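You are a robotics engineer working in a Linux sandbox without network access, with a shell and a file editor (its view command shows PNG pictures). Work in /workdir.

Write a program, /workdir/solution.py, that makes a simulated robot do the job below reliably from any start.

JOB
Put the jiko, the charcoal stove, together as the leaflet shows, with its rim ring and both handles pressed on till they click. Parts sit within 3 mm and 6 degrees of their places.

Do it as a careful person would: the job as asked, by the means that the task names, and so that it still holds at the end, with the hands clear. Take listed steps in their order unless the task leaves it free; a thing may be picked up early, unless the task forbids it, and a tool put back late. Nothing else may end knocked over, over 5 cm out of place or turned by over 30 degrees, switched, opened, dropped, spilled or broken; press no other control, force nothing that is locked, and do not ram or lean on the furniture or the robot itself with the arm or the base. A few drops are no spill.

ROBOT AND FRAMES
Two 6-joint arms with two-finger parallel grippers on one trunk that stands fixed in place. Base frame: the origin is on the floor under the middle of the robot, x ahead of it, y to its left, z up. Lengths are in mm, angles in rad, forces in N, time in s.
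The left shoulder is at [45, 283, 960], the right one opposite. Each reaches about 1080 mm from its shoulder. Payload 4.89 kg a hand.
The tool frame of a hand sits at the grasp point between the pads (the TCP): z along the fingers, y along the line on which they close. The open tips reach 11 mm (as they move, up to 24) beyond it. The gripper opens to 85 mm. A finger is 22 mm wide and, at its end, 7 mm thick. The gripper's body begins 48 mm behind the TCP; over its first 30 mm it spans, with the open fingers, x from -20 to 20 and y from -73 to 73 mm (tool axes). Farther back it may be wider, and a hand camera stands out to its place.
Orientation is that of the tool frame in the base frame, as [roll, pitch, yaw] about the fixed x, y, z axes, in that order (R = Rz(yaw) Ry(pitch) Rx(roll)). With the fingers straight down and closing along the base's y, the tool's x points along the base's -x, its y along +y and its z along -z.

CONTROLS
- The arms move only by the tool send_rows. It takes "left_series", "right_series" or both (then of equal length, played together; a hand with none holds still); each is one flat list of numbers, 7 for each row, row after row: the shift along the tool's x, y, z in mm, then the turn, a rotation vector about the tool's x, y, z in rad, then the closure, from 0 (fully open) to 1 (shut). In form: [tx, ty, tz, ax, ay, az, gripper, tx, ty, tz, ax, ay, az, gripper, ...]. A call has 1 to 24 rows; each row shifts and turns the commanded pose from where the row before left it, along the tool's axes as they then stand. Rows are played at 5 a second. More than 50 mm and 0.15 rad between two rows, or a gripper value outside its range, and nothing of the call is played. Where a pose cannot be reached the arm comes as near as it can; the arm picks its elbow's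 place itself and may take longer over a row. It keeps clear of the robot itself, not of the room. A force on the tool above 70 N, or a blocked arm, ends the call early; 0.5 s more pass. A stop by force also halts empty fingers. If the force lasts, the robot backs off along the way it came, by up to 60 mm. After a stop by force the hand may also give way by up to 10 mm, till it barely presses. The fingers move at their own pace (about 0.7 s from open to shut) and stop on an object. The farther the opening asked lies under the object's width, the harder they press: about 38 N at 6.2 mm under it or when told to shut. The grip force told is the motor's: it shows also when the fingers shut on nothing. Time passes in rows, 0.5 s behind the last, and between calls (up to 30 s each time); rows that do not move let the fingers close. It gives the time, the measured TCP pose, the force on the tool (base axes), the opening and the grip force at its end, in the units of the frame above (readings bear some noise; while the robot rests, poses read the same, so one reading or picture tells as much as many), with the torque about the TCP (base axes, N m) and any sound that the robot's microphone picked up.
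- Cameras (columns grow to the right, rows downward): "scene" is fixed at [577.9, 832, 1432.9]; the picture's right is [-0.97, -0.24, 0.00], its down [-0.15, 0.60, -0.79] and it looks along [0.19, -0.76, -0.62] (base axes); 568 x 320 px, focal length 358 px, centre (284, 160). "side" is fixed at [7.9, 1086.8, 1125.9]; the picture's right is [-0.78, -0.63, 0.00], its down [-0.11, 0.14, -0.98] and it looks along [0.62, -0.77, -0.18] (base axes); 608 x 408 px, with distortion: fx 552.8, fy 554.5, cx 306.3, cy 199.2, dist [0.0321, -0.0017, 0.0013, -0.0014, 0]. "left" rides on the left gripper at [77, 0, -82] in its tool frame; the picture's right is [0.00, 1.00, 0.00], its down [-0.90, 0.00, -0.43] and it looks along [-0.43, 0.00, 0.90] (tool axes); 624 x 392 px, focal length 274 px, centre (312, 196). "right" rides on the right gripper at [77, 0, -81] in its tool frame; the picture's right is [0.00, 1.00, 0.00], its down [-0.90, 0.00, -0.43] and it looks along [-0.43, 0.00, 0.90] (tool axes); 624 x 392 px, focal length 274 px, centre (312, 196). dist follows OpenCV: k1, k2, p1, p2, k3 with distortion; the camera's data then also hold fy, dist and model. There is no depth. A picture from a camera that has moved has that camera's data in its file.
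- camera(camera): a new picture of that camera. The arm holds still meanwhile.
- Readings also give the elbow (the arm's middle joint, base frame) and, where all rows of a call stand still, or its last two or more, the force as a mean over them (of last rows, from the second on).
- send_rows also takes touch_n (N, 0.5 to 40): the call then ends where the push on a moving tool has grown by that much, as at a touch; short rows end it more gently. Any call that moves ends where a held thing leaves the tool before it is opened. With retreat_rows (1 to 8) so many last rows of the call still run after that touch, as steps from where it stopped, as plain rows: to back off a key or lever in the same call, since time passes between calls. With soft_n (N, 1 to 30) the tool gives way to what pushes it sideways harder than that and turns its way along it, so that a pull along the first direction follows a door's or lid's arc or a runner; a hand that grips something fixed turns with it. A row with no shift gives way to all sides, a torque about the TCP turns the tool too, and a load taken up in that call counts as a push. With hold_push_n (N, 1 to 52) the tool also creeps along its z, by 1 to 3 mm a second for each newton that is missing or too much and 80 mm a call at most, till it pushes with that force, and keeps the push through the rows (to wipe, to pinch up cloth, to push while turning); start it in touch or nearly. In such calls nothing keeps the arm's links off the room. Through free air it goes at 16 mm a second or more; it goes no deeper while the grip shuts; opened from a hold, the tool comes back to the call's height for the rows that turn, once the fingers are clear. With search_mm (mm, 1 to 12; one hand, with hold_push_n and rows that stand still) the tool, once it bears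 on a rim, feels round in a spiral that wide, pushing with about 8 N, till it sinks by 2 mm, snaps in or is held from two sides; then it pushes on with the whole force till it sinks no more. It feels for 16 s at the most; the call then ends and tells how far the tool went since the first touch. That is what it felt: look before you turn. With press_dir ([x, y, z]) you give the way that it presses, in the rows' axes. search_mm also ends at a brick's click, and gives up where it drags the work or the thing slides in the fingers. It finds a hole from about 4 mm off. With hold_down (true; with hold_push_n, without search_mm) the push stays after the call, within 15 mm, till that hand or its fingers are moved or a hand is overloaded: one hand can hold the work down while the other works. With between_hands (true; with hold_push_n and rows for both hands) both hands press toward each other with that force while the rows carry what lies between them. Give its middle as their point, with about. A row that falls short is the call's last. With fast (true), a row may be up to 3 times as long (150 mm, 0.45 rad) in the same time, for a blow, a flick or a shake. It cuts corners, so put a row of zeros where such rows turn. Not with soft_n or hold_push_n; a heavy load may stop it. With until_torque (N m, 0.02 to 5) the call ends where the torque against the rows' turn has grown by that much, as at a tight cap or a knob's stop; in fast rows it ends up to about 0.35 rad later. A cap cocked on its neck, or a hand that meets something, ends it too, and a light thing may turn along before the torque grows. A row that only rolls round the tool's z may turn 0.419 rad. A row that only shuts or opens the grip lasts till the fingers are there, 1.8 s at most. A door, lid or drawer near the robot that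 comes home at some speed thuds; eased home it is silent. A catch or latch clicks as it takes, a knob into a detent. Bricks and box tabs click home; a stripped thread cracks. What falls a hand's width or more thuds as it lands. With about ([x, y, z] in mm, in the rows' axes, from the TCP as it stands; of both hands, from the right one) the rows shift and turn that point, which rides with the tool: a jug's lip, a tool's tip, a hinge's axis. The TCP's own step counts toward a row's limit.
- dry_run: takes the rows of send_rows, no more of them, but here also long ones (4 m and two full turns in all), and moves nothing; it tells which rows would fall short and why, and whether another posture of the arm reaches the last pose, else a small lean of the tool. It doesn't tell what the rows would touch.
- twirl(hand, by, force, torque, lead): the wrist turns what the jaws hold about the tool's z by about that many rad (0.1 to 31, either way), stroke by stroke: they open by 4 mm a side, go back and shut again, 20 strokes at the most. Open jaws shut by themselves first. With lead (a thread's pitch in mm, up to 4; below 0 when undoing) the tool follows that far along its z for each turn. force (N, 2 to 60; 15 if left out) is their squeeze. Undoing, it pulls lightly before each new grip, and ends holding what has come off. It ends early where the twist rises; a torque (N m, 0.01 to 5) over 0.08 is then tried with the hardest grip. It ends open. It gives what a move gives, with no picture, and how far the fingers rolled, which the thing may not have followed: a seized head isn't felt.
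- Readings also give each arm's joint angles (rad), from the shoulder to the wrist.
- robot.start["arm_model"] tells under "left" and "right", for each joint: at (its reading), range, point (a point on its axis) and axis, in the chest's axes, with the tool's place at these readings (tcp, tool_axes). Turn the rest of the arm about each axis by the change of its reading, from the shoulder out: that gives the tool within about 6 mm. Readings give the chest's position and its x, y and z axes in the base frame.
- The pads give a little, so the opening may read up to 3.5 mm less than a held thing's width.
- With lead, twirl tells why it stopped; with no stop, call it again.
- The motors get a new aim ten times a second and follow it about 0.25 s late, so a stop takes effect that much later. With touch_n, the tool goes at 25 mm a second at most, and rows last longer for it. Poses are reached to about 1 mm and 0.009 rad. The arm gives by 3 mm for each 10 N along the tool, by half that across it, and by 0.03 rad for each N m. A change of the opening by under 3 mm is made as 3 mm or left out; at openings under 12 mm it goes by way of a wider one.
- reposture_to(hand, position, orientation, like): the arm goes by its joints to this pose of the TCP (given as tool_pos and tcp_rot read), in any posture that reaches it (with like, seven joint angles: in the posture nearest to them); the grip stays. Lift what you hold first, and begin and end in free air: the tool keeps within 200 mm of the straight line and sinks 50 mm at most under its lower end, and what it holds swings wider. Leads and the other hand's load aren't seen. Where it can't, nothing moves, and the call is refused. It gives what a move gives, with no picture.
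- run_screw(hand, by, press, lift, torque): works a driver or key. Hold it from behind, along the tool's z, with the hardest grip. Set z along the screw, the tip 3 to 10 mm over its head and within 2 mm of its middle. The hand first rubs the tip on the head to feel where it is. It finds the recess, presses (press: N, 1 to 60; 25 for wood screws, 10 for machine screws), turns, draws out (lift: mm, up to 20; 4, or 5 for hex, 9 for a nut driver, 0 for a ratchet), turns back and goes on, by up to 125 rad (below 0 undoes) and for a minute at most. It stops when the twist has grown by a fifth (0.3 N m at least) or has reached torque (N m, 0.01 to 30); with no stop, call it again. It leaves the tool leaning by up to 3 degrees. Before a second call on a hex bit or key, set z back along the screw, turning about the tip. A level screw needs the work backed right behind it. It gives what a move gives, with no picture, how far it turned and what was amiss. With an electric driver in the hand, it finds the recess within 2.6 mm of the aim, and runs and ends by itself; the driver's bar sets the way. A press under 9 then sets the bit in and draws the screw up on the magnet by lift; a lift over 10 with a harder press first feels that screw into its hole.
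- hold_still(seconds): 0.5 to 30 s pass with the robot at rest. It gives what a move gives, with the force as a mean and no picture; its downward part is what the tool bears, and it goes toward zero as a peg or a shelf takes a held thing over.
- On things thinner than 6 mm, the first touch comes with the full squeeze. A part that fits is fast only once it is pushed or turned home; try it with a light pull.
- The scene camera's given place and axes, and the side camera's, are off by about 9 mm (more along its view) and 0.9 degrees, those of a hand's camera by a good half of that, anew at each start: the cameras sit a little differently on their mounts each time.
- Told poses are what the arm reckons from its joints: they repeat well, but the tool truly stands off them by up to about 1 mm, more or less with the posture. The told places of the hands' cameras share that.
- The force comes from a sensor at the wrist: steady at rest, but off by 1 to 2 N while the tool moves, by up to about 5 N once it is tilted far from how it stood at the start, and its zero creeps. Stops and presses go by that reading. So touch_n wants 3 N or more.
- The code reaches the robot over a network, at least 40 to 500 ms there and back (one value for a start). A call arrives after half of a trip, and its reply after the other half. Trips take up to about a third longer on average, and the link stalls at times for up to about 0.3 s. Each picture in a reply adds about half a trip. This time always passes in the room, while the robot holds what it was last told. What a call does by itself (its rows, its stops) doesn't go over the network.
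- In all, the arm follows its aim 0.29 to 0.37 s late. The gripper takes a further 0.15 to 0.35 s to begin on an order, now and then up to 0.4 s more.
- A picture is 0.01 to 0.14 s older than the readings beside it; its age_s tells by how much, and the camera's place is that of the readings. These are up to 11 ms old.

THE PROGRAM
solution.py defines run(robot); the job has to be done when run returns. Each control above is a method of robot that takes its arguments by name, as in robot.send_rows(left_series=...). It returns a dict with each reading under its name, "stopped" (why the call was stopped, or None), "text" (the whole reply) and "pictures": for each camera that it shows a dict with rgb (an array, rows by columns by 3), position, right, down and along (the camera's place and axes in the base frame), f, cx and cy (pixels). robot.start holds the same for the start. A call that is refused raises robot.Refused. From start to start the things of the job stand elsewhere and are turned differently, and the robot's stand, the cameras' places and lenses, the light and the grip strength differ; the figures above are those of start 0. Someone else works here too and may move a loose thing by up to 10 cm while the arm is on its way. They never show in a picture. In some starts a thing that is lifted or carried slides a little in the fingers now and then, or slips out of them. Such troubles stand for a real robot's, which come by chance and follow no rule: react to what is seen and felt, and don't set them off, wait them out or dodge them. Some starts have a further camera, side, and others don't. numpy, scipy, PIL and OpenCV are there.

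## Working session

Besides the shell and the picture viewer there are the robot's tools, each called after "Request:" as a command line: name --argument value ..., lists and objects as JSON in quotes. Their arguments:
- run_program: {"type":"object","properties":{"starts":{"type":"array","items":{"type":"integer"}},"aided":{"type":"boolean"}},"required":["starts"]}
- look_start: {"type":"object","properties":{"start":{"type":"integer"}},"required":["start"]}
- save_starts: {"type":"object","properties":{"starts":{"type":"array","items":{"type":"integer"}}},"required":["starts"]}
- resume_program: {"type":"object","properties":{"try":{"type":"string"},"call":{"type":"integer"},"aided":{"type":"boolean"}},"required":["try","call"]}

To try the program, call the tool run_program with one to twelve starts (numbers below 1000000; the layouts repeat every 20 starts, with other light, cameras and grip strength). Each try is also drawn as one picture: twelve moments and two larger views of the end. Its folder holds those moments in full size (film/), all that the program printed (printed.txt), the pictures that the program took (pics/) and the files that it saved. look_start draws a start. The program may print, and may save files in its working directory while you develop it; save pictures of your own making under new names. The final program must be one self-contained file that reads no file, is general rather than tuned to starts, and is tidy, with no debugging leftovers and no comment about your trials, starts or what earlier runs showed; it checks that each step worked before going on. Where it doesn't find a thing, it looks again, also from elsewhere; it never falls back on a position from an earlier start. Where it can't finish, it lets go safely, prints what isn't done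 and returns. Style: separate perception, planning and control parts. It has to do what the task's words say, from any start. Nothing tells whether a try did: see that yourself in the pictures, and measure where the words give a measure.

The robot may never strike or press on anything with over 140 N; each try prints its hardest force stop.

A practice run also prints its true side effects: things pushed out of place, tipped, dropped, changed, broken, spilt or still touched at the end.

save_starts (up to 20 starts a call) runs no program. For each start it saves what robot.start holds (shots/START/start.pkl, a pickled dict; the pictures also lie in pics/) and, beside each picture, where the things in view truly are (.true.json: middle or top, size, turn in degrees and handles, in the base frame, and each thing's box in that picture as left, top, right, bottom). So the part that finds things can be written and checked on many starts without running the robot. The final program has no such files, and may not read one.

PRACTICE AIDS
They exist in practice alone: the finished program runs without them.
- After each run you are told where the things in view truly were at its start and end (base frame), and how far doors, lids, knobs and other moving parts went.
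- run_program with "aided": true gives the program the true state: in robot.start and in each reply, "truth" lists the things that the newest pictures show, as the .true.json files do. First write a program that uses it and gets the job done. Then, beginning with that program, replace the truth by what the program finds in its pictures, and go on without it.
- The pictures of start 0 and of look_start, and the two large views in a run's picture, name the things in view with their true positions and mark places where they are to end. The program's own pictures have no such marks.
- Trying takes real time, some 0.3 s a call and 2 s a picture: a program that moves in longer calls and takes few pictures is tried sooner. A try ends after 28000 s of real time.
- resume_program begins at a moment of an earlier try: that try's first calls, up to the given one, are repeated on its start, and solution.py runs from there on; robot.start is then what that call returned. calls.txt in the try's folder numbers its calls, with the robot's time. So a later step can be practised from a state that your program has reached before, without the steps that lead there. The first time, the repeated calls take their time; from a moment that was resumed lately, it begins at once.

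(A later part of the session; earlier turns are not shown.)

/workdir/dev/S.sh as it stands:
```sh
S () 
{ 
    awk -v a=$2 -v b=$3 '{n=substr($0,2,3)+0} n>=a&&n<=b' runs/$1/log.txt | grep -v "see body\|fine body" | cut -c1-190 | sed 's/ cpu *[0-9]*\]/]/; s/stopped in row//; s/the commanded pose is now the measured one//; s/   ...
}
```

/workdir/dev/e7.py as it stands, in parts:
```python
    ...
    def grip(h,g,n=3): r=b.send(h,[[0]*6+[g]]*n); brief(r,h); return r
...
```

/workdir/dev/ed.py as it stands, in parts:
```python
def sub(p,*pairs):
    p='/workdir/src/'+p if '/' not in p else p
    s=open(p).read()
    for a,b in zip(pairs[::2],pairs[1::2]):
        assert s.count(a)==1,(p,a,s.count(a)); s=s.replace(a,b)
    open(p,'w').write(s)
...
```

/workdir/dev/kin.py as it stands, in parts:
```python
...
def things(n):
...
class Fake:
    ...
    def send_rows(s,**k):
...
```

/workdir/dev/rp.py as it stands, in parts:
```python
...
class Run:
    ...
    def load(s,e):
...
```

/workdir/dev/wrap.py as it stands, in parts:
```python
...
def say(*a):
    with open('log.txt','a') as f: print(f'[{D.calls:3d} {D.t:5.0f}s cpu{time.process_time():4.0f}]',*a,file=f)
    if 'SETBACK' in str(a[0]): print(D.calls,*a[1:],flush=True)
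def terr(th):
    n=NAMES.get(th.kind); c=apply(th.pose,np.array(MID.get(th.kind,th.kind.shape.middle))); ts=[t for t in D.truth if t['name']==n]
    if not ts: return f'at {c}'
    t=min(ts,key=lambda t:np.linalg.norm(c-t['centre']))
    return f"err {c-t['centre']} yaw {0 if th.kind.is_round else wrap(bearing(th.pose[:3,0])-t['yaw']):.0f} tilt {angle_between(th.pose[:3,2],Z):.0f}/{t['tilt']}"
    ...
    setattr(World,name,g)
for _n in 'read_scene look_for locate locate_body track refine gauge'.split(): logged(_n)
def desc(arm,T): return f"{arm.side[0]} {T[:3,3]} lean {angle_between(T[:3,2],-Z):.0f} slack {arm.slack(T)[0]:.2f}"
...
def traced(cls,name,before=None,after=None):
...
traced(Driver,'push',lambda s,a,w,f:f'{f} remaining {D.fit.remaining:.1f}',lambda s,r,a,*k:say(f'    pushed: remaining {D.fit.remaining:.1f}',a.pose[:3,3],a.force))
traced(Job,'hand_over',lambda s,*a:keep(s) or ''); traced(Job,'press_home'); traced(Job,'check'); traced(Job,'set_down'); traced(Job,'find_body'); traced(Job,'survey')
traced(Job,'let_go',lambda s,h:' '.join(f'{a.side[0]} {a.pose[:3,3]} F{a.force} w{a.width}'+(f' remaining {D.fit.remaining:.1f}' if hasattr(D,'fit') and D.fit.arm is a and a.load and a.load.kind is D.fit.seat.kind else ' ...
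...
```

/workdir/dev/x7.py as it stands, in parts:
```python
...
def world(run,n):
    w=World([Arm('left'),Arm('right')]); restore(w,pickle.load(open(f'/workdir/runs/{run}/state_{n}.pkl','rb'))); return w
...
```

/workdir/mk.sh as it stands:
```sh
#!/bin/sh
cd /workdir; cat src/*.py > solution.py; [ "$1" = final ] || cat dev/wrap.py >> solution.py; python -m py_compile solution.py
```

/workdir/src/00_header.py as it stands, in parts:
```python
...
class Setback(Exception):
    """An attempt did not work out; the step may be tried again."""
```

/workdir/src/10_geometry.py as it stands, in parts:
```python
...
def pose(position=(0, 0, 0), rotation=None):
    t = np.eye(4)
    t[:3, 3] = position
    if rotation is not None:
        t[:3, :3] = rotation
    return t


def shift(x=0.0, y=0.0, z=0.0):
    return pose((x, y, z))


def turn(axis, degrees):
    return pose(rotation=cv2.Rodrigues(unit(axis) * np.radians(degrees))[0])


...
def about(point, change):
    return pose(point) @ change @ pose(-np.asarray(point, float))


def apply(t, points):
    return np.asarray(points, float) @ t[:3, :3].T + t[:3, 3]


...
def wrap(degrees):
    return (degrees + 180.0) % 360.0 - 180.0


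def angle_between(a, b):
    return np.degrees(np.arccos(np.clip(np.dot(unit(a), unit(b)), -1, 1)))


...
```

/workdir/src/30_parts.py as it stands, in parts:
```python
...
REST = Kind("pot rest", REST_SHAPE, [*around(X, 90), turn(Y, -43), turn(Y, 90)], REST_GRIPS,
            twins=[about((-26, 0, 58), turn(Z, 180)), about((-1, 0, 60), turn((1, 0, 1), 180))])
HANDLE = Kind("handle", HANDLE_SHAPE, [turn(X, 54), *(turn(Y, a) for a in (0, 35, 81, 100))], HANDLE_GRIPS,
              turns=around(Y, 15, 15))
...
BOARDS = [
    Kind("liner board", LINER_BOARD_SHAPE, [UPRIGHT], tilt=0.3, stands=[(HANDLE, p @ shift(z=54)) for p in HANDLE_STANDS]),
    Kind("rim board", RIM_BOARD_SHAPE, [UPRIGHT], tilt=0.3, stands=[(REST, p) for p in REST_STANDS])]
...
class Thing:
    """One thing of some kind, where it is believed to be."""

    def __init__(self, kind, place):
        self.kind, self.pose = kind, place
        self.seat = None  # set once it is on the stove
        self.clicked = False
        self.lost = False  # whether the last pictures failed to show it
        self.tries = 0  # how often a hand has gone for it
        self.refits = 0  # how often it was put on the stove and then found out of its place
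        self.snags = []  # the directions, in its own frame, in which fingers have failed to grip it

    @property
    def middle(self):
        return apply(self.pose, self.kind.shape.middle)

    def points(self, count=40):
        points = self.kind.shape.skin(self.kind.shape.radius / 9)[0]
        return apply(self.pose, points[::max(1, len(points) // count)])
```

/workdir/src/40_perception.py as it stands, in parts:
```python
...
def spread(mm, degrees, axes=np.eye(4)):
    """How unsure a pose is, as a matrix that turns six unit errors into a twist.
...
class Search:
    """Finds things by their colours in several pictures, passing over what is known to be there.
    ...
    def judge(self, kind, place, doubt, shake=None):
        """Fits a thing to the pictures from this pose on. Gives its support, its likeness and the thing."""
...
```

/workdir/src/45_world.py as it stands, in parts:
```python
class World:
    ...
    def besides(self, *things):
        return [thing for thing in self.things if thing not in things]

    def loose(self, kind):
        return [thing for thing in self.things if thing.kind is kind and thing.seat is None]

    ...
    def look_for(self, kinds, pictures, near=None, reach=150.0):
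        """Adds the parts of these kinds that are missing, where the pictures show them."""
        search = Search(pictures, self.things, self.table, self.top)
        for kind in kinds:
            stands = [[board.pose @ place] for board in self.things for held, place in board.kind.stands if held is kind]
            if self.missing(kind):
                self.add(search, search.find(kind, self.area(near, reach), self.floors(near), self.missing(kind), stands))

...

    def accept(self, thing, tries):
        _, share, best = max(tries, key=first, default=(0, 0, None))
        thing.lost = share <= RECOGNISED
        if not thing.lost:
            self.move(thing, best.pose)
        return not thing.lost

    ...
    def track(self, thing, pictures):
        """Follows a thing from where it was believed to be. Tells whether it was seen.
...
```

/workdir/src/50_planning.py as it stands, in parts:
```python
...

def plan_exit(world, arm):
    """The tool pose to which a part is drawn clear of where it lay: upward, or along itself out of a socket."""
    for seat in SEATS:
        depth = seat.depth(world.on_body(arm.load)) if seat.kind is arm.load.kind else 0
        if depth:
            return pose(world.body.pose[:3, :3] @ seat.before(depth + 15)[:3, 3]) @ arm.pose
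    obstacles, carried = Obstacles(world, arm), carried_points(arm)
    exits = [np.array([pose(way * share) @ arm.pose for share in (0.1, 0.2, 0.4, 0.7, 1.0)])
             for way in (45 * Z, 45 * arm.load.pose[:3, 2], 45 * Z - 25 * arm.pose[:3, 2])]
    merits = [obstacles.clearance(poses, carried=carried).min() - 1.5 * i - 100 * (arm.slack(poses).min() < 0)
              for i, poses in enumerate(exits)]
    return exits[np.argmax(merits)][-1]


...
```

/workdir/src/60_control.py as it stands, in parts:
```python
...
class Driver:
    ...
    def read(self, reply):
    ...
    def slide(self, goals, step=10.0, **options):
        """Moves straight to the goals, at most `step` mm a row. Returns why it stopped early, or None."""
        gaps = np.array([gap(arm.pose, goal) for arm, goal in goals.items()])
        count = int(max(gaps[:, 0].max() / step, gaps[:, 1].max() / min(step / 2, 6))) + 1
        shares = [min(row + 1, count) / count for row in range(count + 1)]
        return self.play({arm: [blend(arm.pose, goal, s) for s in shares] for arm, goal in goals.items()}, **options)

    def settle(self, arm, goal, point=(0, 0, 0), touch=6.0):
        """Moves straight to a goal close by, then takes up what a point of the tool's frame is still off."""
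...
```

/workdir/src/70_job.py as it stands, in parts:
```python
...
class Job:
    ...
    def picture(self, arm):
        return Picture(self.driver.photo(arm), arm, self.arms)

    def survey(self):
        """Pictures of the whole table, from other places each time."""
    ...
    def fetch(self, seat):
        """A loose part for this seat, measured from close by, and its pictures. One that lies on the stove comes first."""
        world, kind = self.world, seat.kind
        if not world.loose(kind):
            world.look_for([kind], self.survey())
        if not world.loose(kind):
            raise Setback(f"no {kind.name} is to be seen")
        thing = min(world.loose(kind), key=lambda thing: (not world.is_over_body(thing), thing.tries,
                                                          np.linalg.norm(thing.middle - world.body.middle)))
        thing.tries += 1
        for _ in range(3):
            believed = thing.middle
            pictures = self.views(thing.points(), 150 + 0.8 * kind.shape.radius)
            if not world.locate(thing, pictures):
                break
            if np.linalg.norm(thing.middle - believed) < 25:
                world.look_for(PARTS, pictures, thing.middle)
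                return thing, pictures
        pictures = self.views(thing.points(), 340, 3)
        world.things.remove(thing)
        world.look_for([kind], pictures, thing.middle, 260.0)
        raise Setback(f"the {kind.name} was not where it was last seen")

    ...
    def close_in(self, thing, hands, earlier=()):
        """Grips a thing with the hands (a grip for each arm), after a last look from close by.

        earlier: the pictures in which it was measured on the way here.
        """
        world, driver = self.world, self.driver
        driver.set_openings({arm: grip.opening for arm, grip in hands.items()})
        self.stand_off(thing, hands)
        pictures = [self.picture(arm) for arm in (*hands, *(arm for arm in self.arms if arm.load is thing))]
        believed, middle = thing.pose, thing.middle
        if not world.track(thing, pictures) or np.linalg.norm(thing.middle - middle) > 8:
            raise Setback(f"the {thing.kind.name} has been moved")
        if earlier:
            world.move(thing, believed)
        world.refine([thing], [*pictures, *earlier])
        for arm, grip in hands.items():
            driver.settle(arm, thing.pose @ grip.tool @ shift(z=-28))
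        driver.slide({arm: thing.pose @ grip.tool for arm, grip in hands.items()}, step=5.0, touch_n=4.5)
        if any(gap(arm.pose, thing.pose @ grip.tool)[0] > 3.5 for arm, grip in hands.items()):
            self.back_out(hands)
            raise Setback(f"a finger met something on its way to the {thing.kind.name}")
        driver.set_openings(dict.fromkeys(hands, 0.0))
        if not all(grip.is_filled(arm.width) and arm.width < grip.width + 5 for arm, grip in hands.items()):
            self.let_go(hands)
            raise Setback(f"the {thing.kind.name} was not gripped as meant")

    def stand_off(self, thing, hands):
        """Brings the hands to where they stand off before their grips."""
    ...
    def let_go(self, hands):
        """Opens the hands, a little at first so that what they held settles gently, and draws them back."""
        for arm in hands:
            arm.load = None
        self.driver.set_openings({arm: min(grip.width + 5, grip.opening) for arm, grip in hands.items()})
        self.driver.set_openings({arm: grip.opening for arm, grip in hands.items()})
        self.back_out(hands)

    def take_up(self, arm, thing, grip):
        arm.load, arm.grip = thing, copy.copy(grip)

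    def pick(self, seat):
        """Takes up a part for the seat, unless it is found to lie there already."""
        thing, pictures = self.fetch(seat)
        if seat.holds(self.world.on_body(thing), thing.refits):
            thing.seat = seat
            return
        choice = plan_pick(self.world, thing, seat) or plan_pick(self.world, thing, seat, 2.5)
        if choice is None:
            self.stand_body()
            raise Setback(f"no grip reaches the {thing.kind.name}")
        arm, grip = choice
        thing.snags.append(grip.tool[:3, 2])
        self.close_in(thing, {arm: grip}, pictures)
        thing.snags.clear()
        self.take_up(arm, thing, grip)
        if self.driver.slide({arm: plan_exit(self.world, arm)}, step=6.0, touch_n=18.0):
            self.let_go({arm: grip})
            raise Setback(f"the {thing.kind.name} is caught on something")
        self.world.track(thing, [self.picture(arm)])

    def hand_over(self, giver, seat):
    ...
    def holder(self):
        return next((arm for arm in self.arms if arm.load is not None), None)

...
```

Request:
resume_program --try "022_start286" --call 302 --aided true

```text
start 286: the program ran to its end; ended at 641 s after 11 calls; force stops 0; side effects: jiko rest0 is still touched; picture: runs/023_start286/film.png
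truly, at the start (base frame, mm): jiko body middle [848.0, 36.0, 799.0], turned 8.0 degrees; ash pan middle [891.0, -375.0, 768.0], turned -89.0 degrees; clay liner middle [892.0, -230.0, 786.0], turned -89.0 degrees; iron grate middle [713.0, -183.0, 764.0], turned -69.0 degrees; pot rest middle [698.0, 432.0, 781.0], turned -92.0 degrees; pot rest middle [695.0, 345.0, 781.0], turned -92.0 degrees; pot rest middle [693.0, 258.0, 781.0], turned -92.0 degrees; rim ring middle [859.0, 319.0, 763.0], turned -53.0 degrees; wooden handle middle [714.0, -433.0, 752.0], turned -67.0 degrees; wooden handle middle [867.0, -463.0, 747.0], turned 109.0 degrees; liner board middle [842.0, -275.0, 756.0], turned -89.0 degrees; rim board middle [815.0, 345.0, 756.0], turned -92.0 degrees
truly, at the end (base frame, mm): jiko body middle [855.0, 40.0, 799.0], turned -90.0 degrees; ash pan middle [795.0, 40.0, 765.0], turned -90.0 degrees; clay liner middle [849.0, 40.0, 837.0], turned -51.0 degrees; iron grate middle [848.0, 40.0, 827.0], turned -21.0 degrees; pot rest middle [698.0, 434.0, 826.0], turned -91.0 degrees; pot rest middle [806.0, 114.0, 861.0], turned 120.0 degrees; pot rest middle [933.0, 40.0, 861.0], turned 0.0 degrees; rim ring middle [848.0, 40.0, 864.0], turned -57.0 degrees; wooden handle middle [714.0, -433.0, 752.0], turned -67.0 degrees; wooden handle middle [867.0, -463.0, 747.0], turned 109.0 degrees; rim board middle [814.0, 349.0, 783.0], turned -92.0 degrees; red plug middle [1048.0, 495.0, 746.0], turned 55.0 degrees; red plug middle [1048.0, 533.0, 746.0], turned -84.0 degrees; yellow plug middle [1048.0, 611.0, 746.0], turned 69.0 degrees; leaflet middle [1143.0, 53.0, 873.0], turned -89.0 degrees; yellow plug middle [1048.0, 649.0, 746.0], turned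 -80.0 degrees
start [696.4, 406.8, 820.0] F [-3.5, 0.0, 0.2] T [0.1, 0.35, 0.04] w 7.9 None None
still [696.5, 406.8, 820.0] F [-3.6, 0.0, 0.6] T [0.08, 0.36, 0.04] w 7.9 None None
up0 [696.6, 406.6, 823.4] F [-0.3, 0.7, -5.2] T [0.01, 0.17, 0.02] w 7.9 None None
up1 [696.8, 406.6, 829.7] F [0.7, 0.0, -6.3] T [0.04, 0.11, 0.04] w 7.9 None None
up2 [696.8, 406.6, 836.1] F [1.3, -0.5, -7.0] T [0.1, 0.37, 0.01] w 7.9 None None
up3 [697.0, 406.5, 842.0] F [1.0, -0.5, -6.9] T [0.18, 0.44, 0.01] w 8.4 None None
up4 [696.6, 406.6, 847.0] F [0.9, -0.2, -8.0] T [0.18, 0.5, 0.01] w 8.4 None None
up5 [696.5, 406.6, 852.5] F [0.4, 0.5, -7.6] T [0.2, 0.63, 0.01] w 8.4 None None
up6 [696.4, 406.4, 858.6] F [0.0, -0.3, -7.5] T [0.41, 0.74, -0.03] w 8.9 None None
up7 [696.0, 407.0, 864.0] F [0.0, 0.1, -7.7] T [0.3, 0.69, -0.04] w 8.9 None None
hold [696.5, 406.6, 864.5] F [-0.3, -0.1, -7.5] T [0.32, 0.7, -0.05] w 8.9 None None
```

```bash
cd /workdir; cat > solution.py <<'E'
import numpy as np
from scipy.spatial.transform import Rotation
def run(robot):
    r=robot.start
    def show(tag,r): print(tag,r['left_tool_pos'],r['left_tcp_rot'],'F',r['left_force'],'T',r['left_wrist_torque'],'w',r['left_width'],r.get('stopped'),r.get('heard'))
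    show('start',r)
    R=Rotation.from_euler('xyz',r['left_tcp_rot']).as_matrix()
    up=R.T@np.array([0,0,1.])
    for i in range(4):
        r=robot.send_rows(left_series=[*map(float,up*5.6),0,0,0,1]*2+[0,0,0,0,0,0,1],soft_n=1.0); show(f'up{i}',r)
    r=robot.hold_still(seconds=1); show('hold',r)
E
```

```text
(no output)
```

Request:
resume_program --try "022_start286" --call 302

```text
start 286: the program ran to its end; ended at 635 s after 5 calls; force stops 0; side effects: jiko rest0 is still touched; picture: runs/024_start286/film.png
truly, at the start (base frame, mm): jiko body middle [848.0, 36.0, 799.0], turned 8.0 degrees; ash pan middle [891.0, -375.0, 768.0], turned -89.0 degrees; clay liner middle [892.0, -230.0, 786.0], turned -89.0 degrees; iron grate middle [713.0, -183.0, 764.0], turned -69.0 degrees; pot rest middle [698.0, 432.0, 781.0], turned -92.0 degrees; pot rest middle [695.0, 345.0, 781.0], turned -92.0 degrees; pot rest middle [693.0, 258.0, 781.0], turned -92.0 degrees; rim ring middle [859.0, 319.0, 763.0], turned -53.0 degrees; wooden handle middle [714.0, -433.0, 752.0], turned -67.0 degrees; wooden handle middle [867.0, -463.0, 747.0], turned 109.0 degrees; liner board middle [842.0, -275.0, 756.0], turned -89.0 degrees; rim board middle [815.0, 345.0, 756.0], turned -92.0 degrees
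truly, at the end (base frame, mm): jiko body middle [855.0, 40.0, 799.0], turned -90.0 degrees; ash pan middle [795.0, 40.0, 765.0], turned -90.0 degrees; clay liner middle [849.0, 40.0, 837.0], turned -51.0 degrees; iron grate middle [848.0, 40.0, 827.0], turned -21.0 degrees; pot rest middle [696.0, 432.0, 822.0], turned -91.0 degrees; pot rest middle [806.0, 114.0, 861.0], turned 120.0 degrees; pot rest middle [933.0, 40.0, 861.0], turned 0.0 degrees; rim ring middle [848.0, 40.0, 864.0], turned -57.0 degrees; wooden handle middle [714.0, -433.0, 752.0], turned -67.0 degrees; wooden handle middle [867.0, -463.0, 747.0], turned 109.0 degrees; rim board middle [812.0, 347.0, 780.0], turned -91.0 degrees; red plug middle [1048.0, 495.0, 746.0], turned 55.0 degrees; red plug middle [1048.0, 533.0, 746.0], turned -84.0 degrees; leaflet middle [1143.0, 53.0, 873.0], turned -89.0 degrees; small orange t-shirt middle [1129.0, 380.0, 762.0], its own corners (two of the hem, then the upper outer ends) [[1050.0, 374.0, 742.0], [1126.0, 381.0, 741.0], [1177.0, 283.0, 741.0], [1075.0, 451.0, 741.0]], the middle of its top edge [1217.0, 360.0, 744.0], 20% lying open; liner board middle [842.0, -275.0, 756.0], turned -89.0 degrees
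start [696.4, 406.8, 820.0] [-3.107, -0.049, -1.609] F [-3.5, 0.0, 0.2] T [0.1, 0.35, 0.04] w 7.9 None None
up0 [696.4, 406.6, 828.7] [-3.105, -0.047, -1.609] F [0.9, 0.2, -5.5] T [0.08, 0.06, 0.04] w 7.9 None None
up1 [696.3, 406.6, 838.9] [-3.115, -0.045, -1.609] F [0.3, 1.1, -6.6] T [0.01, 0.42, 0.02] w 7.9 None None
up2 [695.9, 406.3, 849.3] [-3.119, -0.042, -1.609] F [0.2, -0.8, -7.4] T [0.29, 0.47, 0.04] w 8.4 None None
up3 [696.0, 406.2, 861.0] [-3.124, -0.038, -1.609] F [0.6, -0.2, -8.2] T [0.37, 0.76, -0.01] w 8.9 None None
hold [695.5, 406.4, 861.4] [-3.114, -0.04, -1.611] F [0.5, 0.4, -7.8] T [0.32, 0.83, -0.03] w 8.9 None None
```

```bash
cd /workdir; cat > solution.py <<'E'
import numpy as np
from scipy.spatial.transform import Rotation
def run(robot):
    r=robot.start
    def show(tag,r): print(tag,r['left_tool_pos'],r['left_tcp_rot'],'F',r['left_force'],'T',r['left_wrist_torque'],'w',r['left_width'],r.get('stopped'),r.get('heard'))
    show('start',r)
    R=Rotation.from_euler('xyz',r['left_tcp_rot']).as_matrix()
    up=R.T@np.array([0,0,1.])
    for i in range(3):
        d=R.T@(np.array(r['left_force'])*[1,1,0]*0.2)
        r=robot.send_rows(left_series=[*map(float,d),0,0,0,1]+[0,0,0,0,0,0,1]); show(f'relax{i}',r)
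    for i in range(4):
        r=robot.send_rows(left_series=[*map(float,up*5.6),0,0,0,1]+[0,0,0,0,0,0,1]); show(f'up{i}',r)
E
```

```text
(no output)
```

Request:
resume_program --try "022_start286" --call 302

```text
start 286: the program ran to its end; ended at 636 s after 7 calls; force stops 0; side effects: jiko rest0 is still touched; picture: runs/025_start286/film.png
truly, at the start (base frame, mm): jiko body middle [848.0, 36.0, 799.0], turned 8.0 degrees; ash pan middle [891.0, -375.0, 768.0], turned -89.0 degrees; clay liner middle [892.0, -230.0, 786.0], turned -89.0 degrees; iron grate middle [713.0, -183.0, 764.0], turned -69.0 degrees; pot rest middle [698.0, 432.0, 781.0], turned -92.0 degrees; pot rest middle [695.0, 345.0, 781.0], turned -92.0 degrees; pot rest middle [693.0, 258.0, 781.0], turned -92.0 degrees; rim ring middle [859.0, 319.0, 763.0], turned -53.0 degrees; wooden handle middle [714.0, -433.0, 752.0], turned -67.0 degrees; wooden handle middle [867.0, -463.0, 747.0], turned 109.0 degrees; liner board middle [842.0, -275.0, 756.0], turned -89.0 degrees; rim board middle [815.0, 345.0, 756.0], turned -92.0 degrees
truly, at the end (base frame, mm): jiko body middle [855.0, 40.0, 799.0], turned -90.0 degrees; ash pan middle [795.0, 40.0, 765.0], turned -90.0 degrees; clay liner middle [849.0, 40.0, 837.0], turned -51.0 degrees; iron grate middle [848.0, 40.0, 827.0], turned -21.0 degrees; pot rest middle [698.0, 432.0, 802.0], turned -92.0 degrees; pot rest middle [806.0, 114.0, 861.0], turned 120.0 degrees; pot rest middle [933.0, 40.0, 861.0], turned 0.0 degrees; rim ring middle [848.0, 40.0, 864.0], turned -57.0 degrees; wooden handle middle [714.0, -433.0, 752.0], turned -67.0 degrees; wooden handle middle [867.0, -463.0, 747.0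], turned 109.0 degrees; rim board middle [815.0, 345.0, 768.0], turned -91.0 degrees; red plug middle [1048.0, 495.0, 746.0], turned 55.0 degrees; red plug middle [1048.0, 533.0, 746.0], turned -84.0 degrees; leaflet middle [1143.0, 53.0, 873.0], turned -89.0 degrees; small orange t-shirt middle [1129.0, 380.0, 762.0], its own corners (two of the hem, then the upper outer ends) [[1050.0, 374.0, 742.0], [1126.0, 381.0, 741.0], [1177.0, 283.0, 741.0], [1075.0, 451.0, 741.0]], the middle of its top edge [1217.0, 360.0, 744.0], 20% lying open; liner board middle [842.0, -275.0, 756.0], turned -89.0 degrees
start [696.4, 406.8, 820.0] [-3.107, -0.049, -1.609] F [-3.5, 0.0, 0.2] T [0.1, 0.35, 0.04] w 7.9 None None
relax0 [696.0, 406.8, 820.0] [-3.101, -0.049, -1.609] F [-1.2, -0.4, -0.4] T [0.14, 0.22, 0.04] w 7.9 None None
relax1 [696.0, 406.8, 820.0] [-3.101, -0.049, -1.609] F [-1.3, -0.2, -0.2] T [0.12, 0.18, 0.03] w 7.9 None None
relax2 [695.9, 407.0, 820.1] [-3.1, -0.049, -1.609] F [-0.5, -0.4, 0.0] T [0.12, 0.17, 0.04] w 7.9 None None
up0 [695.5, 406.9, 823.1] [-3.1, -0.049, -1.609] F [0.1, 0.0, -4.9] T [0.07, 0.05, 0.04] w 7.9 None None
up1 [695.9, 406.8, 830.7] [-3.103, -0.05, -1.609] F [1.3, -0.4, -6.1] T [0.01, 0.17, 0.03] w 7.9 None None
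up2 [696.0, 406.9, 835.9] [-3.107, -0.049, -1.609] F [1.1, -0.4, -6.7] T [0.11, 0.38, 0.02] w 7.9 None None
up3 [696.1, 406.5, 841.9] [-3.11, -0.047, -1.609] F [1.2, 0.1, -7.1] T [0.06, 0.46, 0.04] w 8.4 None None
```

```bash
cd /workdir; cat > solution.py <<'E'
import numpy as np
from scipy.spatial.transform import Rotation
def run(robot):
    r=robot.start
    def show(tag,r): print(tag,r['left_tool_pos'],r['left_tcp_rot'],'F',r['left_force'],'T',r['left_wrist_torque'],'w',r['left_width'],r.get('stopped'),r.get('heard'))
    show('start',r)
    R=Rotation.from_euler('xyz',r['left_tcp_rot'])
    G=Rotation.from_euler('xyz',[np.pi,0,r['left_tcp_rot'][2]])
    w=(R.inv()*G).as_rotvec()
    r=robot.send_rows(left_series=[0,0,0,*map(float,w/2),1]*2+[0,0,0,0,0,0,1],about=[0,0,63.]); show('upright',r)
    up=np.array([0,0,-1.])
    for i in range(4):
        r=robot.send_rows(left_series=[*map(float,up*5.6),0,0,0,1]+[0,0,0,0,0,0,1]); show(f'up{i}',r)
E
```

```text
(no output)
```

Request:
resume_program --try "022_start286" --call 302

```text
start 286: the program ran to its end; ended at 634 s after 5 calls; force stops 0; side effects: jiko rest0 is still touched; picture: runs/026_start286/film.png
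truly, at the start (base frame, mm): jiko body middle [848.0, 36.0, 799.0], turned 8.0 degrees; ash pan middle [891.0, -375.0, 768.0], turned -89.0 degrees; clay liner middle [892.0, -230.0, 786.0], turned -89.0 degrees; iron grate middle [713.0, -183.0, 764.0], turned -69.0 degrees; pot rest middle [698.0, 432.0, 781.0], turned -92.0 degrees; pot rest middle [695.0, 345.0, 781.0], turned -92.0 degrees; pot rest middle [693.0, 258.0, 781.0], turned -92.0 degrees; rim ring middle [859.0, 319.0, 763.0], turned -53.0 degrees; wooden handle middle [714.0, -433.0, 752.0], turned -67.0 degrees; wooden handle middle [867.0, -463.0, 747.0], turned 109.0 degrees; liner board middle [842.0, -275.0, 756.0], turned -89.0 degrees; rim board middle [815.0, 345.0, 756.0], turned -92.0 degrees
truly, at the end (base frame, mm): jiko body middle [855.0, 40.0, 799.0], turned -90.0 degrees; ash pan middle [795.0, 40.0, 765.0], turned -90.0 degrees; clay liner middle [849.0, 40.0, 837.0], turned -51.0 degrees; iron grate middle [848.0, 40.0, 827.0], turned -21.0 degrees; pot rest middle [699.0, 430.0, 804.0], turned -92.0 degrees; pot rest middle [806.0, 114.0, 861.0], turned 120.0 degrees; pot rest middle [933.0, 40.0, 861.0], turned 0.0 degrees; rim ring middle [848.0, 40.0, 864.0], turned -57.0 degrees; wooden handle middle [714.0, -433.0, 752.0], turned -67.0 degrees; wooden handle middle [867.0, -463.0, 747.0], turned 109.0 degrees; rim board middle [816.0, 344.0, 756.0], turned -92.0 degrees; red plug middle [1048.0, 495.0, 746.0], turned 55.0 degrees; red plug middle [1048.0, 533.0, 746.0], turned -84.0 degrees; leaflet middle [1143.0, 53.0, 873.0], turned -89.0 degrees; small orange t-shirt middle [1129.0, 380.0, 762.0], its own corners (two of the hem, then the upper outer ends)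 [[1050.0, 374.0, 742.0], [1126.0, 381.0, 741.0], [1177.0, 283.0, 741.0], [1075.0, 451.0, 741.0]], the middle of its top edge [1217.0, 360.0, 744.0], 20% lying open; liner board middle [842.0, -275.0, 756.0], turned -89.0 degrees
start [696.4, 406.8, 820.0] [-3.107, -0.049, -1.609] F [-3.5, 0.0, 0.2] T [0.1, 0.35, 0.04] w 7.9 None None
upright [698.0, 404.2, 819.9] [-3.136, -0.003, -1.609] F [-3.5, 0.4, 1.0] T [0.01, 0.2, 0.03] w 7.9 None None
up0 [698.3, 403.8, 824.2] [-3.135, -0.003, -1.609] F [-2.1, 1.4, -2.7] T [-0.1, 0.21, 0.01] w 7.9 None None
up1 [698.2, 403.6, 831.0] [-3.133, -0.003, -1.609] F [-1.1, 0.8, -2.2] T [-0.06, 0.01, -0.01] w 7.9 None None
up2 [698.5, 403.7, 836.9] [-3.135, -0.003, -1.607] F [0.0, 0.1, -1.6] T [0.01, 0.08, 0.0] w 7.9 None None
up3 [698.5, 403.6, 842.3] [-3.133, -0.002, -1.607] F [0.2, 0.0, -0.9] T [-0.01, 0.01, -0.01] w 7.9 None None
```

```bash
cd /workdir; sed -n 1,110p src/10_geometry.py; cat dev/ed.py; cat dev/rp.py
```

```text
# =====================================================================================
# Geometry: poses (4 x 4 matrices, mm) and solids
# =====================================================================================

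X, Y, Z = np.eye(3)


def unit(v):
    v = np.asarray(v, float)
    return v / np.maximum(np.linalg.norm(v, axis=-1, keepdims=True), 1e-12)


def pose(position=(0, 0, 0), rotation=None):
    t = np.eye(4)
    t[:3, 3] = position
    if rotation is not None:
        t[:3, :3] = rotation
    return t


def shift(x=0.0, y=0.0, z=0.0):
    return pose((x, y, z))


def turn(axis, degrees):
    return pose(rotation=cv2.Rodrigues(unit(axis) * np.radians(degrees))[0])


def twist(v):
    """The pose of a shift (mm) and a rotation vector (rad), given as six numbers."""
    return pose(v[:3], cv2.Rodrigues(np.asarray(v[3:], float))[0])


def untwist(t):
    return np.r_[t[:3, 3], Rotation.from_matrix(t[:3, :3]).as_rotvec()]


def frame(position, z, x):
    """The pose with this z axis whose x axis is as near to x as it can be."""
    z = unit(z)
    x = unit(np.asarray(x, float) - z * np.dot(x, z))
    return pose(position, np.column_stack([x, np.cross(z, x), z]))


def inv(t):
    return pose(-t[:3, :3].T @ t[:3, 3], t[:3, :3].T)


def about(point, change):
    return pose(point) @ change @ pose(-np.asarray(point, float))


def apply(t, points):
    return np.asarray(points, float) @ t[:3, :3].T + t[:3, 3]


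def apply_each(poses, points):
    """The points as each of several poses puts them: an array poses by points by 3."""
    return points @ poses[:, :3, :3].transpose(0, 2, 1) + poses[:, None, :3, 3]


def heading(degrees):
    return np.array([np.cos(np.radians(degrees)), np.sin(np.radians(degrees)), 0.0])


def bearing(v):
    return np.degrees(np.arctan2(v[1], v[0]))


def wrap(degrees):
    return (degrees + 180.0) % 360.0 - 180.0


def angle_between(a, b):
    return np.degrees(np.arccos(np.clip(np.dot(unit(a), unit(b)), -1, 1)))


def gap(a, b):
    """How far two poses are apart: (mm, degrees)."""
    d = untwist(inv(a) @ b)
    return np.linalg.norm(d[:3]), np.degrees(np.linalg.norm(d[3:]))


def blend(a, b, s):
    return a @ twist(untwist(inv(a) @ b) * s)


def along_line(a, b, spacing):
    n = max(1, int(np.linalg.norm(b - a) / spacing + 0.4))
    points = a + np.outer((np.arange(n) + 0.5) / n, b - a)
    return points, np.tile(unit(b - a), (n, 1))


def within(centres, radii, points):
    """For each ball that holds some of the points: its number and theirs."""
    inside = cdist(np.reshape(centres, (-1, 3)), points, "sqeuclidean") < np.square(radii)[:, None]
    return [(i, np.flatnonzero(inside[i])) for i in np.flatnonzero(inside.any(axis=1))]


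class Solid:
    """A solid made from a plane outline (one or more closed loops), placed in its part."""

    def __init__(self, loops, place, tint):
        loops = [np.asarray(loop, float) for loop in loops]
        self.a = np.concatenate(loops)
        self.b = np.concatenate([np.roll(loop, -1, axis=0) for loop in loops])
        self.place = np.eye(4) if place is None else place
        self.back = inv(self.place)
        self.tint = tint

def sub(p,*pairs):
    p='/workdir/src/'+p if '/' not in p else p
    s=open(p).read()
    for a,b in zip(pairs[::2],pairs[1::2]):
        assert s.count(a)==1,(p,a,s.count(a)); s=s.replace(a,b)
    open(p,'w').write(s)
def between(p,a,b,new):
    p='/workdir/src/'+p if '/' not in p else p
    s=open(p).read(); assert s.count(a)==1,(a,s.count(a)); i=s.index(a); j=s.index(b,i+1) if b else len(s); open(p,'w').write(s[:i]+new+s[j:])
# offline replay of logged perception calls
import sys,time,pickle,glob,json,os
exec(compile(''.join(open(f).read() for f in sorted(glob.glob('/workdir/src/*.py'))),'sol','exec'))
_w=open('/workdir/dev/wrap.py').read(); exec(_w[:_w.index('class Spy')])
_l=open('/workdir/dev/lib.py').read(); exec('from PIL import Image,ImageDraw\n'+_l[_l.index('def overlay'):_l.index('def calibrated')])
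class Run:
    def __init__(s,name):
        s.dir=f'/workdir/runs/{name}'; d=pickle.load(open(s.dir+'/log.pkl','rb')); s.pics,s.log=d['pics'],d['log']
        fs=[f for f in sorted(glob.glob(s.dir+'/pics/*.png'),key=lambda f:int(os.path.basename(f).split('_')[0])) if not os.path.basename(f).startswith('000') and ('left' in f or 'right' in f)]
        s.files=fs[len(fs)-s.pics[-1]['n']:] if len(fs)>=s.pics[-1]['n'] else fs
    def picture(s,i,w):
        d=s.pics[i]; keep=[(a.pose,a.width) for a in w.arms]
        for a,(p,wd) in zip(w.arms,d['arms']): a.pose,a.width=p,wd
        p=Picture(dict(d['cam'],rgb=np.array(Image.open(s.files[d['n']-1]).convert('RGB'))),w.arms[d['side']=='right'],w.arms); p.id=i; p.truth=d['truth']
        for a,(q,wd) in zip(w.arms,keep): a.pose,a.width=q,wd
        return p
    def load(s,e):
        w=World([Arm('left'),Arm('right')]); restore(w,copy.deepcopy(e['state'])); ps=[]
        def dec(x):
            if isinstance(x,tuple): 
                if x[0]=='pic': ps.append(s.picture(x[1],w)); return ps[-1]
                return w.things[x[1]] if x[0]=='thing' else ALLK[x[1]]
            return [dec(y) for y in x] if isinstance(x,list) else x
        a=dec(e['args']); D.truth=list({(t['name'],tuple(t['centre'])):t for p in ps for t in p.truth}.values())
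        return w,a,ps
    def at(s,call,name=None,k=0): return [e for e in s.log if e['call']==call and name in(None,e['name'])][k]
    def after(s,e): return s.log[min([i for i,x in enumerate(s.log) if x is e][0]+1,len(s.log)-1)]
def truth_thing(kind,i=0):
    t=[t for t in D.truth if t['name']==NAMES[kind]][i]
    return Thing(kind,shift(*t['centre'])@turn(Z,t['yaw'])@shift(*-np.array(MID.get(kind,kind.shape.middle))))
def raw(p,c,size,S=2,gamma=.75): return overlay(p,[],S,(c,size),gamma)
```

```bash
cd /workdir; cp -r src bak/src_022; python - <<'E'
exec(open('dev/ed.py').read())
sub('30_parts.py','''    def points(self, count=40):
''','''    @property
    def is_standing(self):
        """Whether it stands upright on a foot that takes a holder or a socket to stand."""
        return self.kind in (REST, HANDLE) and angle_between(self.pose[:3, 2], Z) < 10

    def points(self, count=40):
''')
sub('50_planning.py','''def plan_exit(world, arm):
''','''def plan_straightening(arm, seat):
    """The tool pose that turns a standing part plumb about its foot: drawn out aslant, it would jam in its holder."""
    axis = arm.load.pose[:3, 2]
    return about(apply(arm.load.pose, seat.tip + 8 * Z), turn(np.cross(axis, Z), angle_between(axis, Z))) @ arm.pose


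def plan_exit(world, arm):
''')
sub('70_job.py','''        """Grips a thing with the hands (a grip for each arm), after a last look from close by.

        earlier: the pictures in which it was measured on the way here.
''','''        """Grips a thing with the hands (a grip for each arm), after a last look from close by.

        earlier: the pictures in which it was measured on the way here.
        Gives, by arm, how the force read while the hand was still empty.
''','''            driver.settle(arm, thing.pose @ grip.tool @ shift(z=-28))
        driver.slide(''','''            driver.settle(arm, thing.pose @ grip.tool @ shift(z=-28))
        free = {arm: arm.force for arm in hands}
        driver.slide(''','''            raise Setback(f"the {thing.kind.name} was not gripped as meant")
''','''            raise Setback(f"the {thing.kind.name} was not gripped as meant")
        return free
''','''        self.close_in(thing, {arm: grip}, pictures)
        thing.snags.clear()
        self.take_up(arm, thing, grip)
        if self.driver.slide({arm: plan_exit(self.world, arm)}, step=6.0, touch_n=18.0):
            self.let_go({arm: grip})
            raise Setback(f"the {thing.kind.name} is caught on something")
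        self.world.track(thing, [self.picture(arm)])
''','''        free = self.close_in(thing, {arm: grip}, pictures)[arm]
        thing.snags.clear()
        self.take_up(arm, thing, grip)
        self.draw_out(arm, seat, free)
        self.world.track(thing, [self.picture(arm)])

    def draw_out(self, arm, seat, free):
        """Draws a gripped part clear of where it lay. One that is held back, or brings its holder along, is put back."""
        thing, start, stood = arm.load, arm.pose, arm.load.is_standing
        if stood:
            self.driver.slide({arm: plan_straightening(arm, seat)}, step=4.0, touch_n=10.0)
        held_back = self.driver.slide({arm: plan_exit(self.world, arm)}, step=6.0, touch_n=18.0)
        if held_back or stood and (free - arm.force) @ Z > 3.5:
            self.driver.slide({arm: start}, step=4.0, touch_n=25.0)
            self.let_go({arm: arm.grip})
            raise Setback(f"the {thing.kind.name} is caught on something")
''','''            world.look_for([kind], self.survey())
        if not world.loose(kind):
            raise''','''            pictures = self.survey()
            world.locate_boards(pictures)
            world.look_for([kind], pictures)
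        if not world.loose(kind):
            raise''')
sub('45_world.py','''    def accept(self, thing, tries):
''','''    def locate_boards(self, pictures):
        """Measures the boards anew in pictures of the whole table."""
        boards, shake = [thing for thing in self.things if thing.kind in BOARDS], spread(1, 0.15)
        search = Search(pictures, self.besides(*boards), self.table, self.top)
        found = search.boards(shake)
        for board in boards:
            unmoved = search.judge(board.kind, board.pose, spread(2, (0.3, 0.3, 1)), shake)
            self.accept(board, [unmoved, *(sighting for sighting in found if sighting[2].kind is board.kind)])

    def accept(self, thing, tries):
''')
s=open('dev/wrap.py').read()
s=s.replace("'read_scene look_for locate locate_body track refine gauge'","'read_scene look_for locate locate_body locate_boards track refine gauge'")
s=s.replace("traced(Job,'hand_over'","traced(Job,'draw_out',lambda s,a,seat,f:f'standing {a.load.is_standing} lean {angle_between(a.load.pose[:3,2],Z):.1f} F {a.force-f}',lambda s,r,a,seat,f:say(f'    drawn {a.load.kind.name} stood {a.load.is_standing} F',a.force-f))\ntraced(Job,'hand_over'")
open('dev/wrap.py','w').write(s)
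E
./mk.sh; cat > /tmp/t.py <<'E'
exec(open('/workdir/dev/rp.py').read())
r=Run('022_start286')
for e in r.log:
    if e['name']=='look_for' and e['call']>316 and len(e['args'][1])>8:
        w,a,ps=r.load(e); t=time.time(); w.locate_boards(ps); t1=time.time()-t
        print(e['call'],[(b.kind.name,terr(b)) for b in w.things if b.kind in BOARDS],t1)
        n=len(w.things); w.look_for(*a); print('  ',[(b.kind.name,terr(b)) for b in w.things[n:]])
E
python /tmp/t.py
```

```text
342 [('rim board', 'err [ 0.5  0.2 -0.7] yaw -0 tilt 0/0'), ('liner board', 'err [ 0.4 -0.8 -0.6] yaw -0 tilt 0/0')] 3.5097994804382324
   []
368 [('rim board', 'err [ 0.5 -0.1 -1.1] yaw -0 tilt 0/0'), ('liner board', 'err [ 0.9 -1.5 -0.8] yaw -0 tilt 0/0')] 3.4949824810028076
   [('pot rest', 'err [ 0.6  0.8 -0.9] yaw 0 tilt 2/3')]
391 [('rim board', 'err [ 0.4 -0.1 -0.7] yaw -0 tilt 0/0'), ('liner board', 'err [ 0.7 -1.  -0.5] yaw -0 tilt 0/0')] 3.0421316623687744
   [('pot rest', 'err [ 0.2  0.5 -1.2] yaw 0 tilt 3/3')]
417 [('rim board', 'err [ 0.4 -0.4 -1. ] yaw -0 tilt 0/0'), ('liner board', 'err [ 0.7 -0.8 -0.4] yaw -0 tilt 0/0')] 3.0340349674224854
   [('pot rest', 'err [-0.2  0.4 -0.9] yaw 0 tilt 3/3')]
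```

Request:
resume_program --try "022_start286" --call 290 --aided true

```text
start 286: the program ran to its end; ended at 918 s after 154 calls; force stops 0; side effects: none; picture: runs/027_start286/film.png
truly, at the start (base frame, mm): jiko body middle [848.0, 36.0, 799.0], turned 8.0 degrees; ash pan middle [891.0, -375.0, 768.0], turned -89.0 degrees; clay liner middle [892.0, -230.0, 786.0], turned -89.0 degrees; iron grate middle [713.0, -183.0, 764.0], turned -69.0 degrees; pot rest middle [698.0, 432.0, 781.0], turned -92.0 degrees; pot rest middle [695.0, 345.0, 781.0], turned -92.0 degrees; pot rest middle [693.0, 258.0, 781.0], turned -92.0 degrees; rim ring middle [859.0, 319.0, 763.0], turned -53.0 degrees; wooden handle middle [714.0, -433.0, 752.0], turned -67.0 degrees; wooden handle middle [867.0, -463.0, 747.0], turned 109.0 degrees; liner board middle [842.0, -275.0, 756.0], turned -89.0 degrees; rim board middle [815.0, 345.0, 756.0], turned -92.0 degrees
truly, at the end (base frame, mm): jiko body middle [855.0, 40.0, 799.0], turned -90.0 degrees; ash pan middle [795.0, 40.0, 765.0], turned -90.0 degrees; clay liner middle [849.0, 40.0, 837.0], turned -51.0 degrees; iron grate middle [848.0, 40.0, 827.0], turned -21.0 degrees; pot rest middle [806.0, -34.0, 861.0], turned -120.0 degrees; pot rest middle [806.0, 114.0, 861.0], turned 120.0 degrees; pot rest middle [933.0, 40.0, 861.0], turned 1.0 degrees; rim ring middle [848.0, 40.0, 864.0], turned -57.0 degrees; wooden handle middle [848.0, -88.0, 844.0], turned -90.0 degrees; wooden handle middle [848.0, 168.0, 844.0], turned -90.0 degrees; rim board middle [816.0, 345.0, 756.0], turned -92.0 degrees
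resumed from /workdir/runs/022_start286/state_290.pkl
```

```bash
cd /workdir; grep -n "draw\|SETBACK" runs/027_start286/log.txt | cut -c1-200; . dev/S.sh; S 022_start290 55 70; echo ...; S 022_start290 160 215
```

```text
7:[ 11   624s cpu   3]   draw_out standing True lean 3.7 F [-1.9 -0.9 -0.1]
8:[ 13   628s cpu   3]     drawn pot rest stood True F [ 0.  -0.4 -2.3]
33:[ 52   701s cpu   9]   draw_out standing False lean 73.7 F [ 0.  -0.2  0.1]
34:[ 53   704s cpu   9]     drawn handle stood False F [ 0.1  0.1 -0.4]
62:[ 97   790s cpu  14]   draw_out standing False lean 80.5 F [0.4 0.3 2.9]
63:[ 98   793s cpu  14]     drawn handle stood False F [-0.5  0.2 -0.9]
[ 58 139s] widths [14.1] [array([0. , 0.2, 0.3])]
[ 60 142s] see ash pan 12/0.69 moved 1.9mm 1.1d err [-0.8 -2.3 1.5] yaw 0 tilt 6/5
[ 60 142s] insert r [674.5 36.5 782.1] lean 1 slack 0.74
[ 60 142s] aim 
[ 65 154s] see ash pan -66/0.25 61/0.77 moved 20.0mm 14.6d err [-2. 0.6 1. ] yaw 0 tilt 14/15
[ 65 154s] fine ash pan moved 0.9mm 0.7d err [-1.8 1.2 0.4] yaw 1 tilt 14/15 
[ 65 154s] SETBACK the ash pan has shifted
[ 65 154s] recover 
[ 65 154s] fill ======== ash pan 0
[ 65 154s] insert r [668.8 35.6 784.1] lean 14 slack 0.70
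[ 65 154s] aim 
[ 69 159s] see ash pan 18/0.56 29/0.70 moved 1.9mm 0.4d err [-3.3 2.2 1.6] yaw 1 tilt 0/1
[ 69 159s] fine ash pan moved 0.9mm 0.4d err [-3.1 1.3 1.5] yaw 1 tilt 0/1 
...
[160 362s] see grate 140/0.87 moved 2.0mm 0.7d err [-0.5 -0.4 -1.3] yaw 0 tilt 1/0
[160 362s] fine grate moved 1.0mm 1.3d err [-1. -0.2 -0.5] yaw 0 tilt 2/0 SEAT 2.1mm 1.9d [ 1. -1.8 0.1]
[160 362s] fill ======== rim ring 3
[164 372s] see rim ring 342/0.88 moved 0.8mm 1.2d err [-0. 0.5 1.3] yaw 0 tilt 0/0
[164 372s] close_in rim ring w24 pt[14.8 84.2 24. ] l [847.9 481.4 792.4] lean 0 slack 0.87
[167 384s] see rim ring 174/0.83 moved 0.7mm 1.5d err [-0.6 0.6 1. ] yaw 0 tilt 0/0
[167 384s] fine rim ring moved 0.8mm 2.2d err [-0.7 0.6 1. ] yaw 0 tilt 0/0 
[173 396s] widths [23.7] [array([-0.3, 0.2, 0.5])]
[175 398s] see rim ring 106/0.93 moved 0.5mm 0.1d err [0.2 0.2 1. ] yaw 0 tilt 0/0
[175 398s] insert l [852.1 103.9 892.1] lean 0 slack 0.44
[175 398s] aim 
[178 408s] 5 (left hand): the held thing left the tool; | heard None l [850.4 481.4 911.2] F[ 0. 0.3 -0.7] w0.0
[178 408s] SETBACK the rim ring left the left hand
[178 408s] recover 
[179 410s] fill ======== rim ring 3
[183 418s] see rim ring 338/0.86 moved 15.9mm 2.3d err [-0.1 -0.2 0.7] yaw 0 tilt 0/0
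[183 418s] close_in rim ring w24 pt[14.8 84.2 24. ] l [855.3 496.4 792. ] lean 0 slack 0.83
[186 428s] see rim ring 190/0.85 moved 0.4mm 3.7d err [-0.1 0.1 0.9] yaw 0 tilt 0/0
[186 428s] fine rim ring moved 0.5mm 0.2d err [-0.1 0.1 1. ] yaw 0 tilt 0/0 
[191 439s] let_go l [855.7 497. 792.4] F[ 0.2 0.1 -0.1] w0.0
[194 447s] SETBACK the rim ring was not gripped as meant
[194 447s] recover 
[194 447s] fill ======== rim ring 3
[198 455s] see rim ring -321/0.03 263/0.87 moved 84.1mm 7.4d err [0.3 0.1 0.7] yaw 0 tilt 0/0
[202 464s] see rim ring 316/0.84 moved 0.8mm 1.5d err [ 0.9 -0.4 0.7] yaw 0 tilt 0/0
[202 464s] close_in rim ring w24 pt[80.3 29.2 24. ] l [835. 424.3 790.2] lean 24 slack 0.73
[205 477s] see rim ring 176/0.85 moved 0.9mm 2.2d err [0.7 0.4 0.8] yaw 0 tilt 0/0
[205 477s] fine rim ring moved 1.0mm 0.5d err [0.6 0.6 0.7] yaw 0 tilt 0/0 
[210 488s] widths [24.0] [array([-0.5, -0.4, 0.5])]
[212 491s] see rim ring 114/0.89 moved 1.4mm 0.5d err [0.3 0.4 0.3] yaw 0 tilt 0/0
[212 491s] insert l [882.2 52.8 890.7] lean 24 slack 0.47
[212 491s] aim 
```

```bash
cd /workdir; python - <<'E'
exec(open('dev/ed.py').read())
sub('70_job.py','''        thing, start, stood = arm.load, arm.pose, arm.load.is_standing
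        if stood:
            self.driver.slide({arm: plan_straightening(arm, seat)}, step=4.0, touch_n=10.0)
        held_back''','''        thing, stood = arm.load, arm.load.is_standing
        if stood:
            self.driver.slide({arm: plan_straightening(arm, seat)}, step=4.0, touch_n=10.0)
        start = arm.pose
        held_back''','(free - arm.force) @ Z > 3.5','(free - arm.force) @ Z > 4.5','self.driver.slide({arm: start}, step=4.0, touch_n=25.0)','self.driver.slide({arm: start}, step=4.0, touch_n=15.0)')
E
./mk.sh
```

```text
(no output)
```

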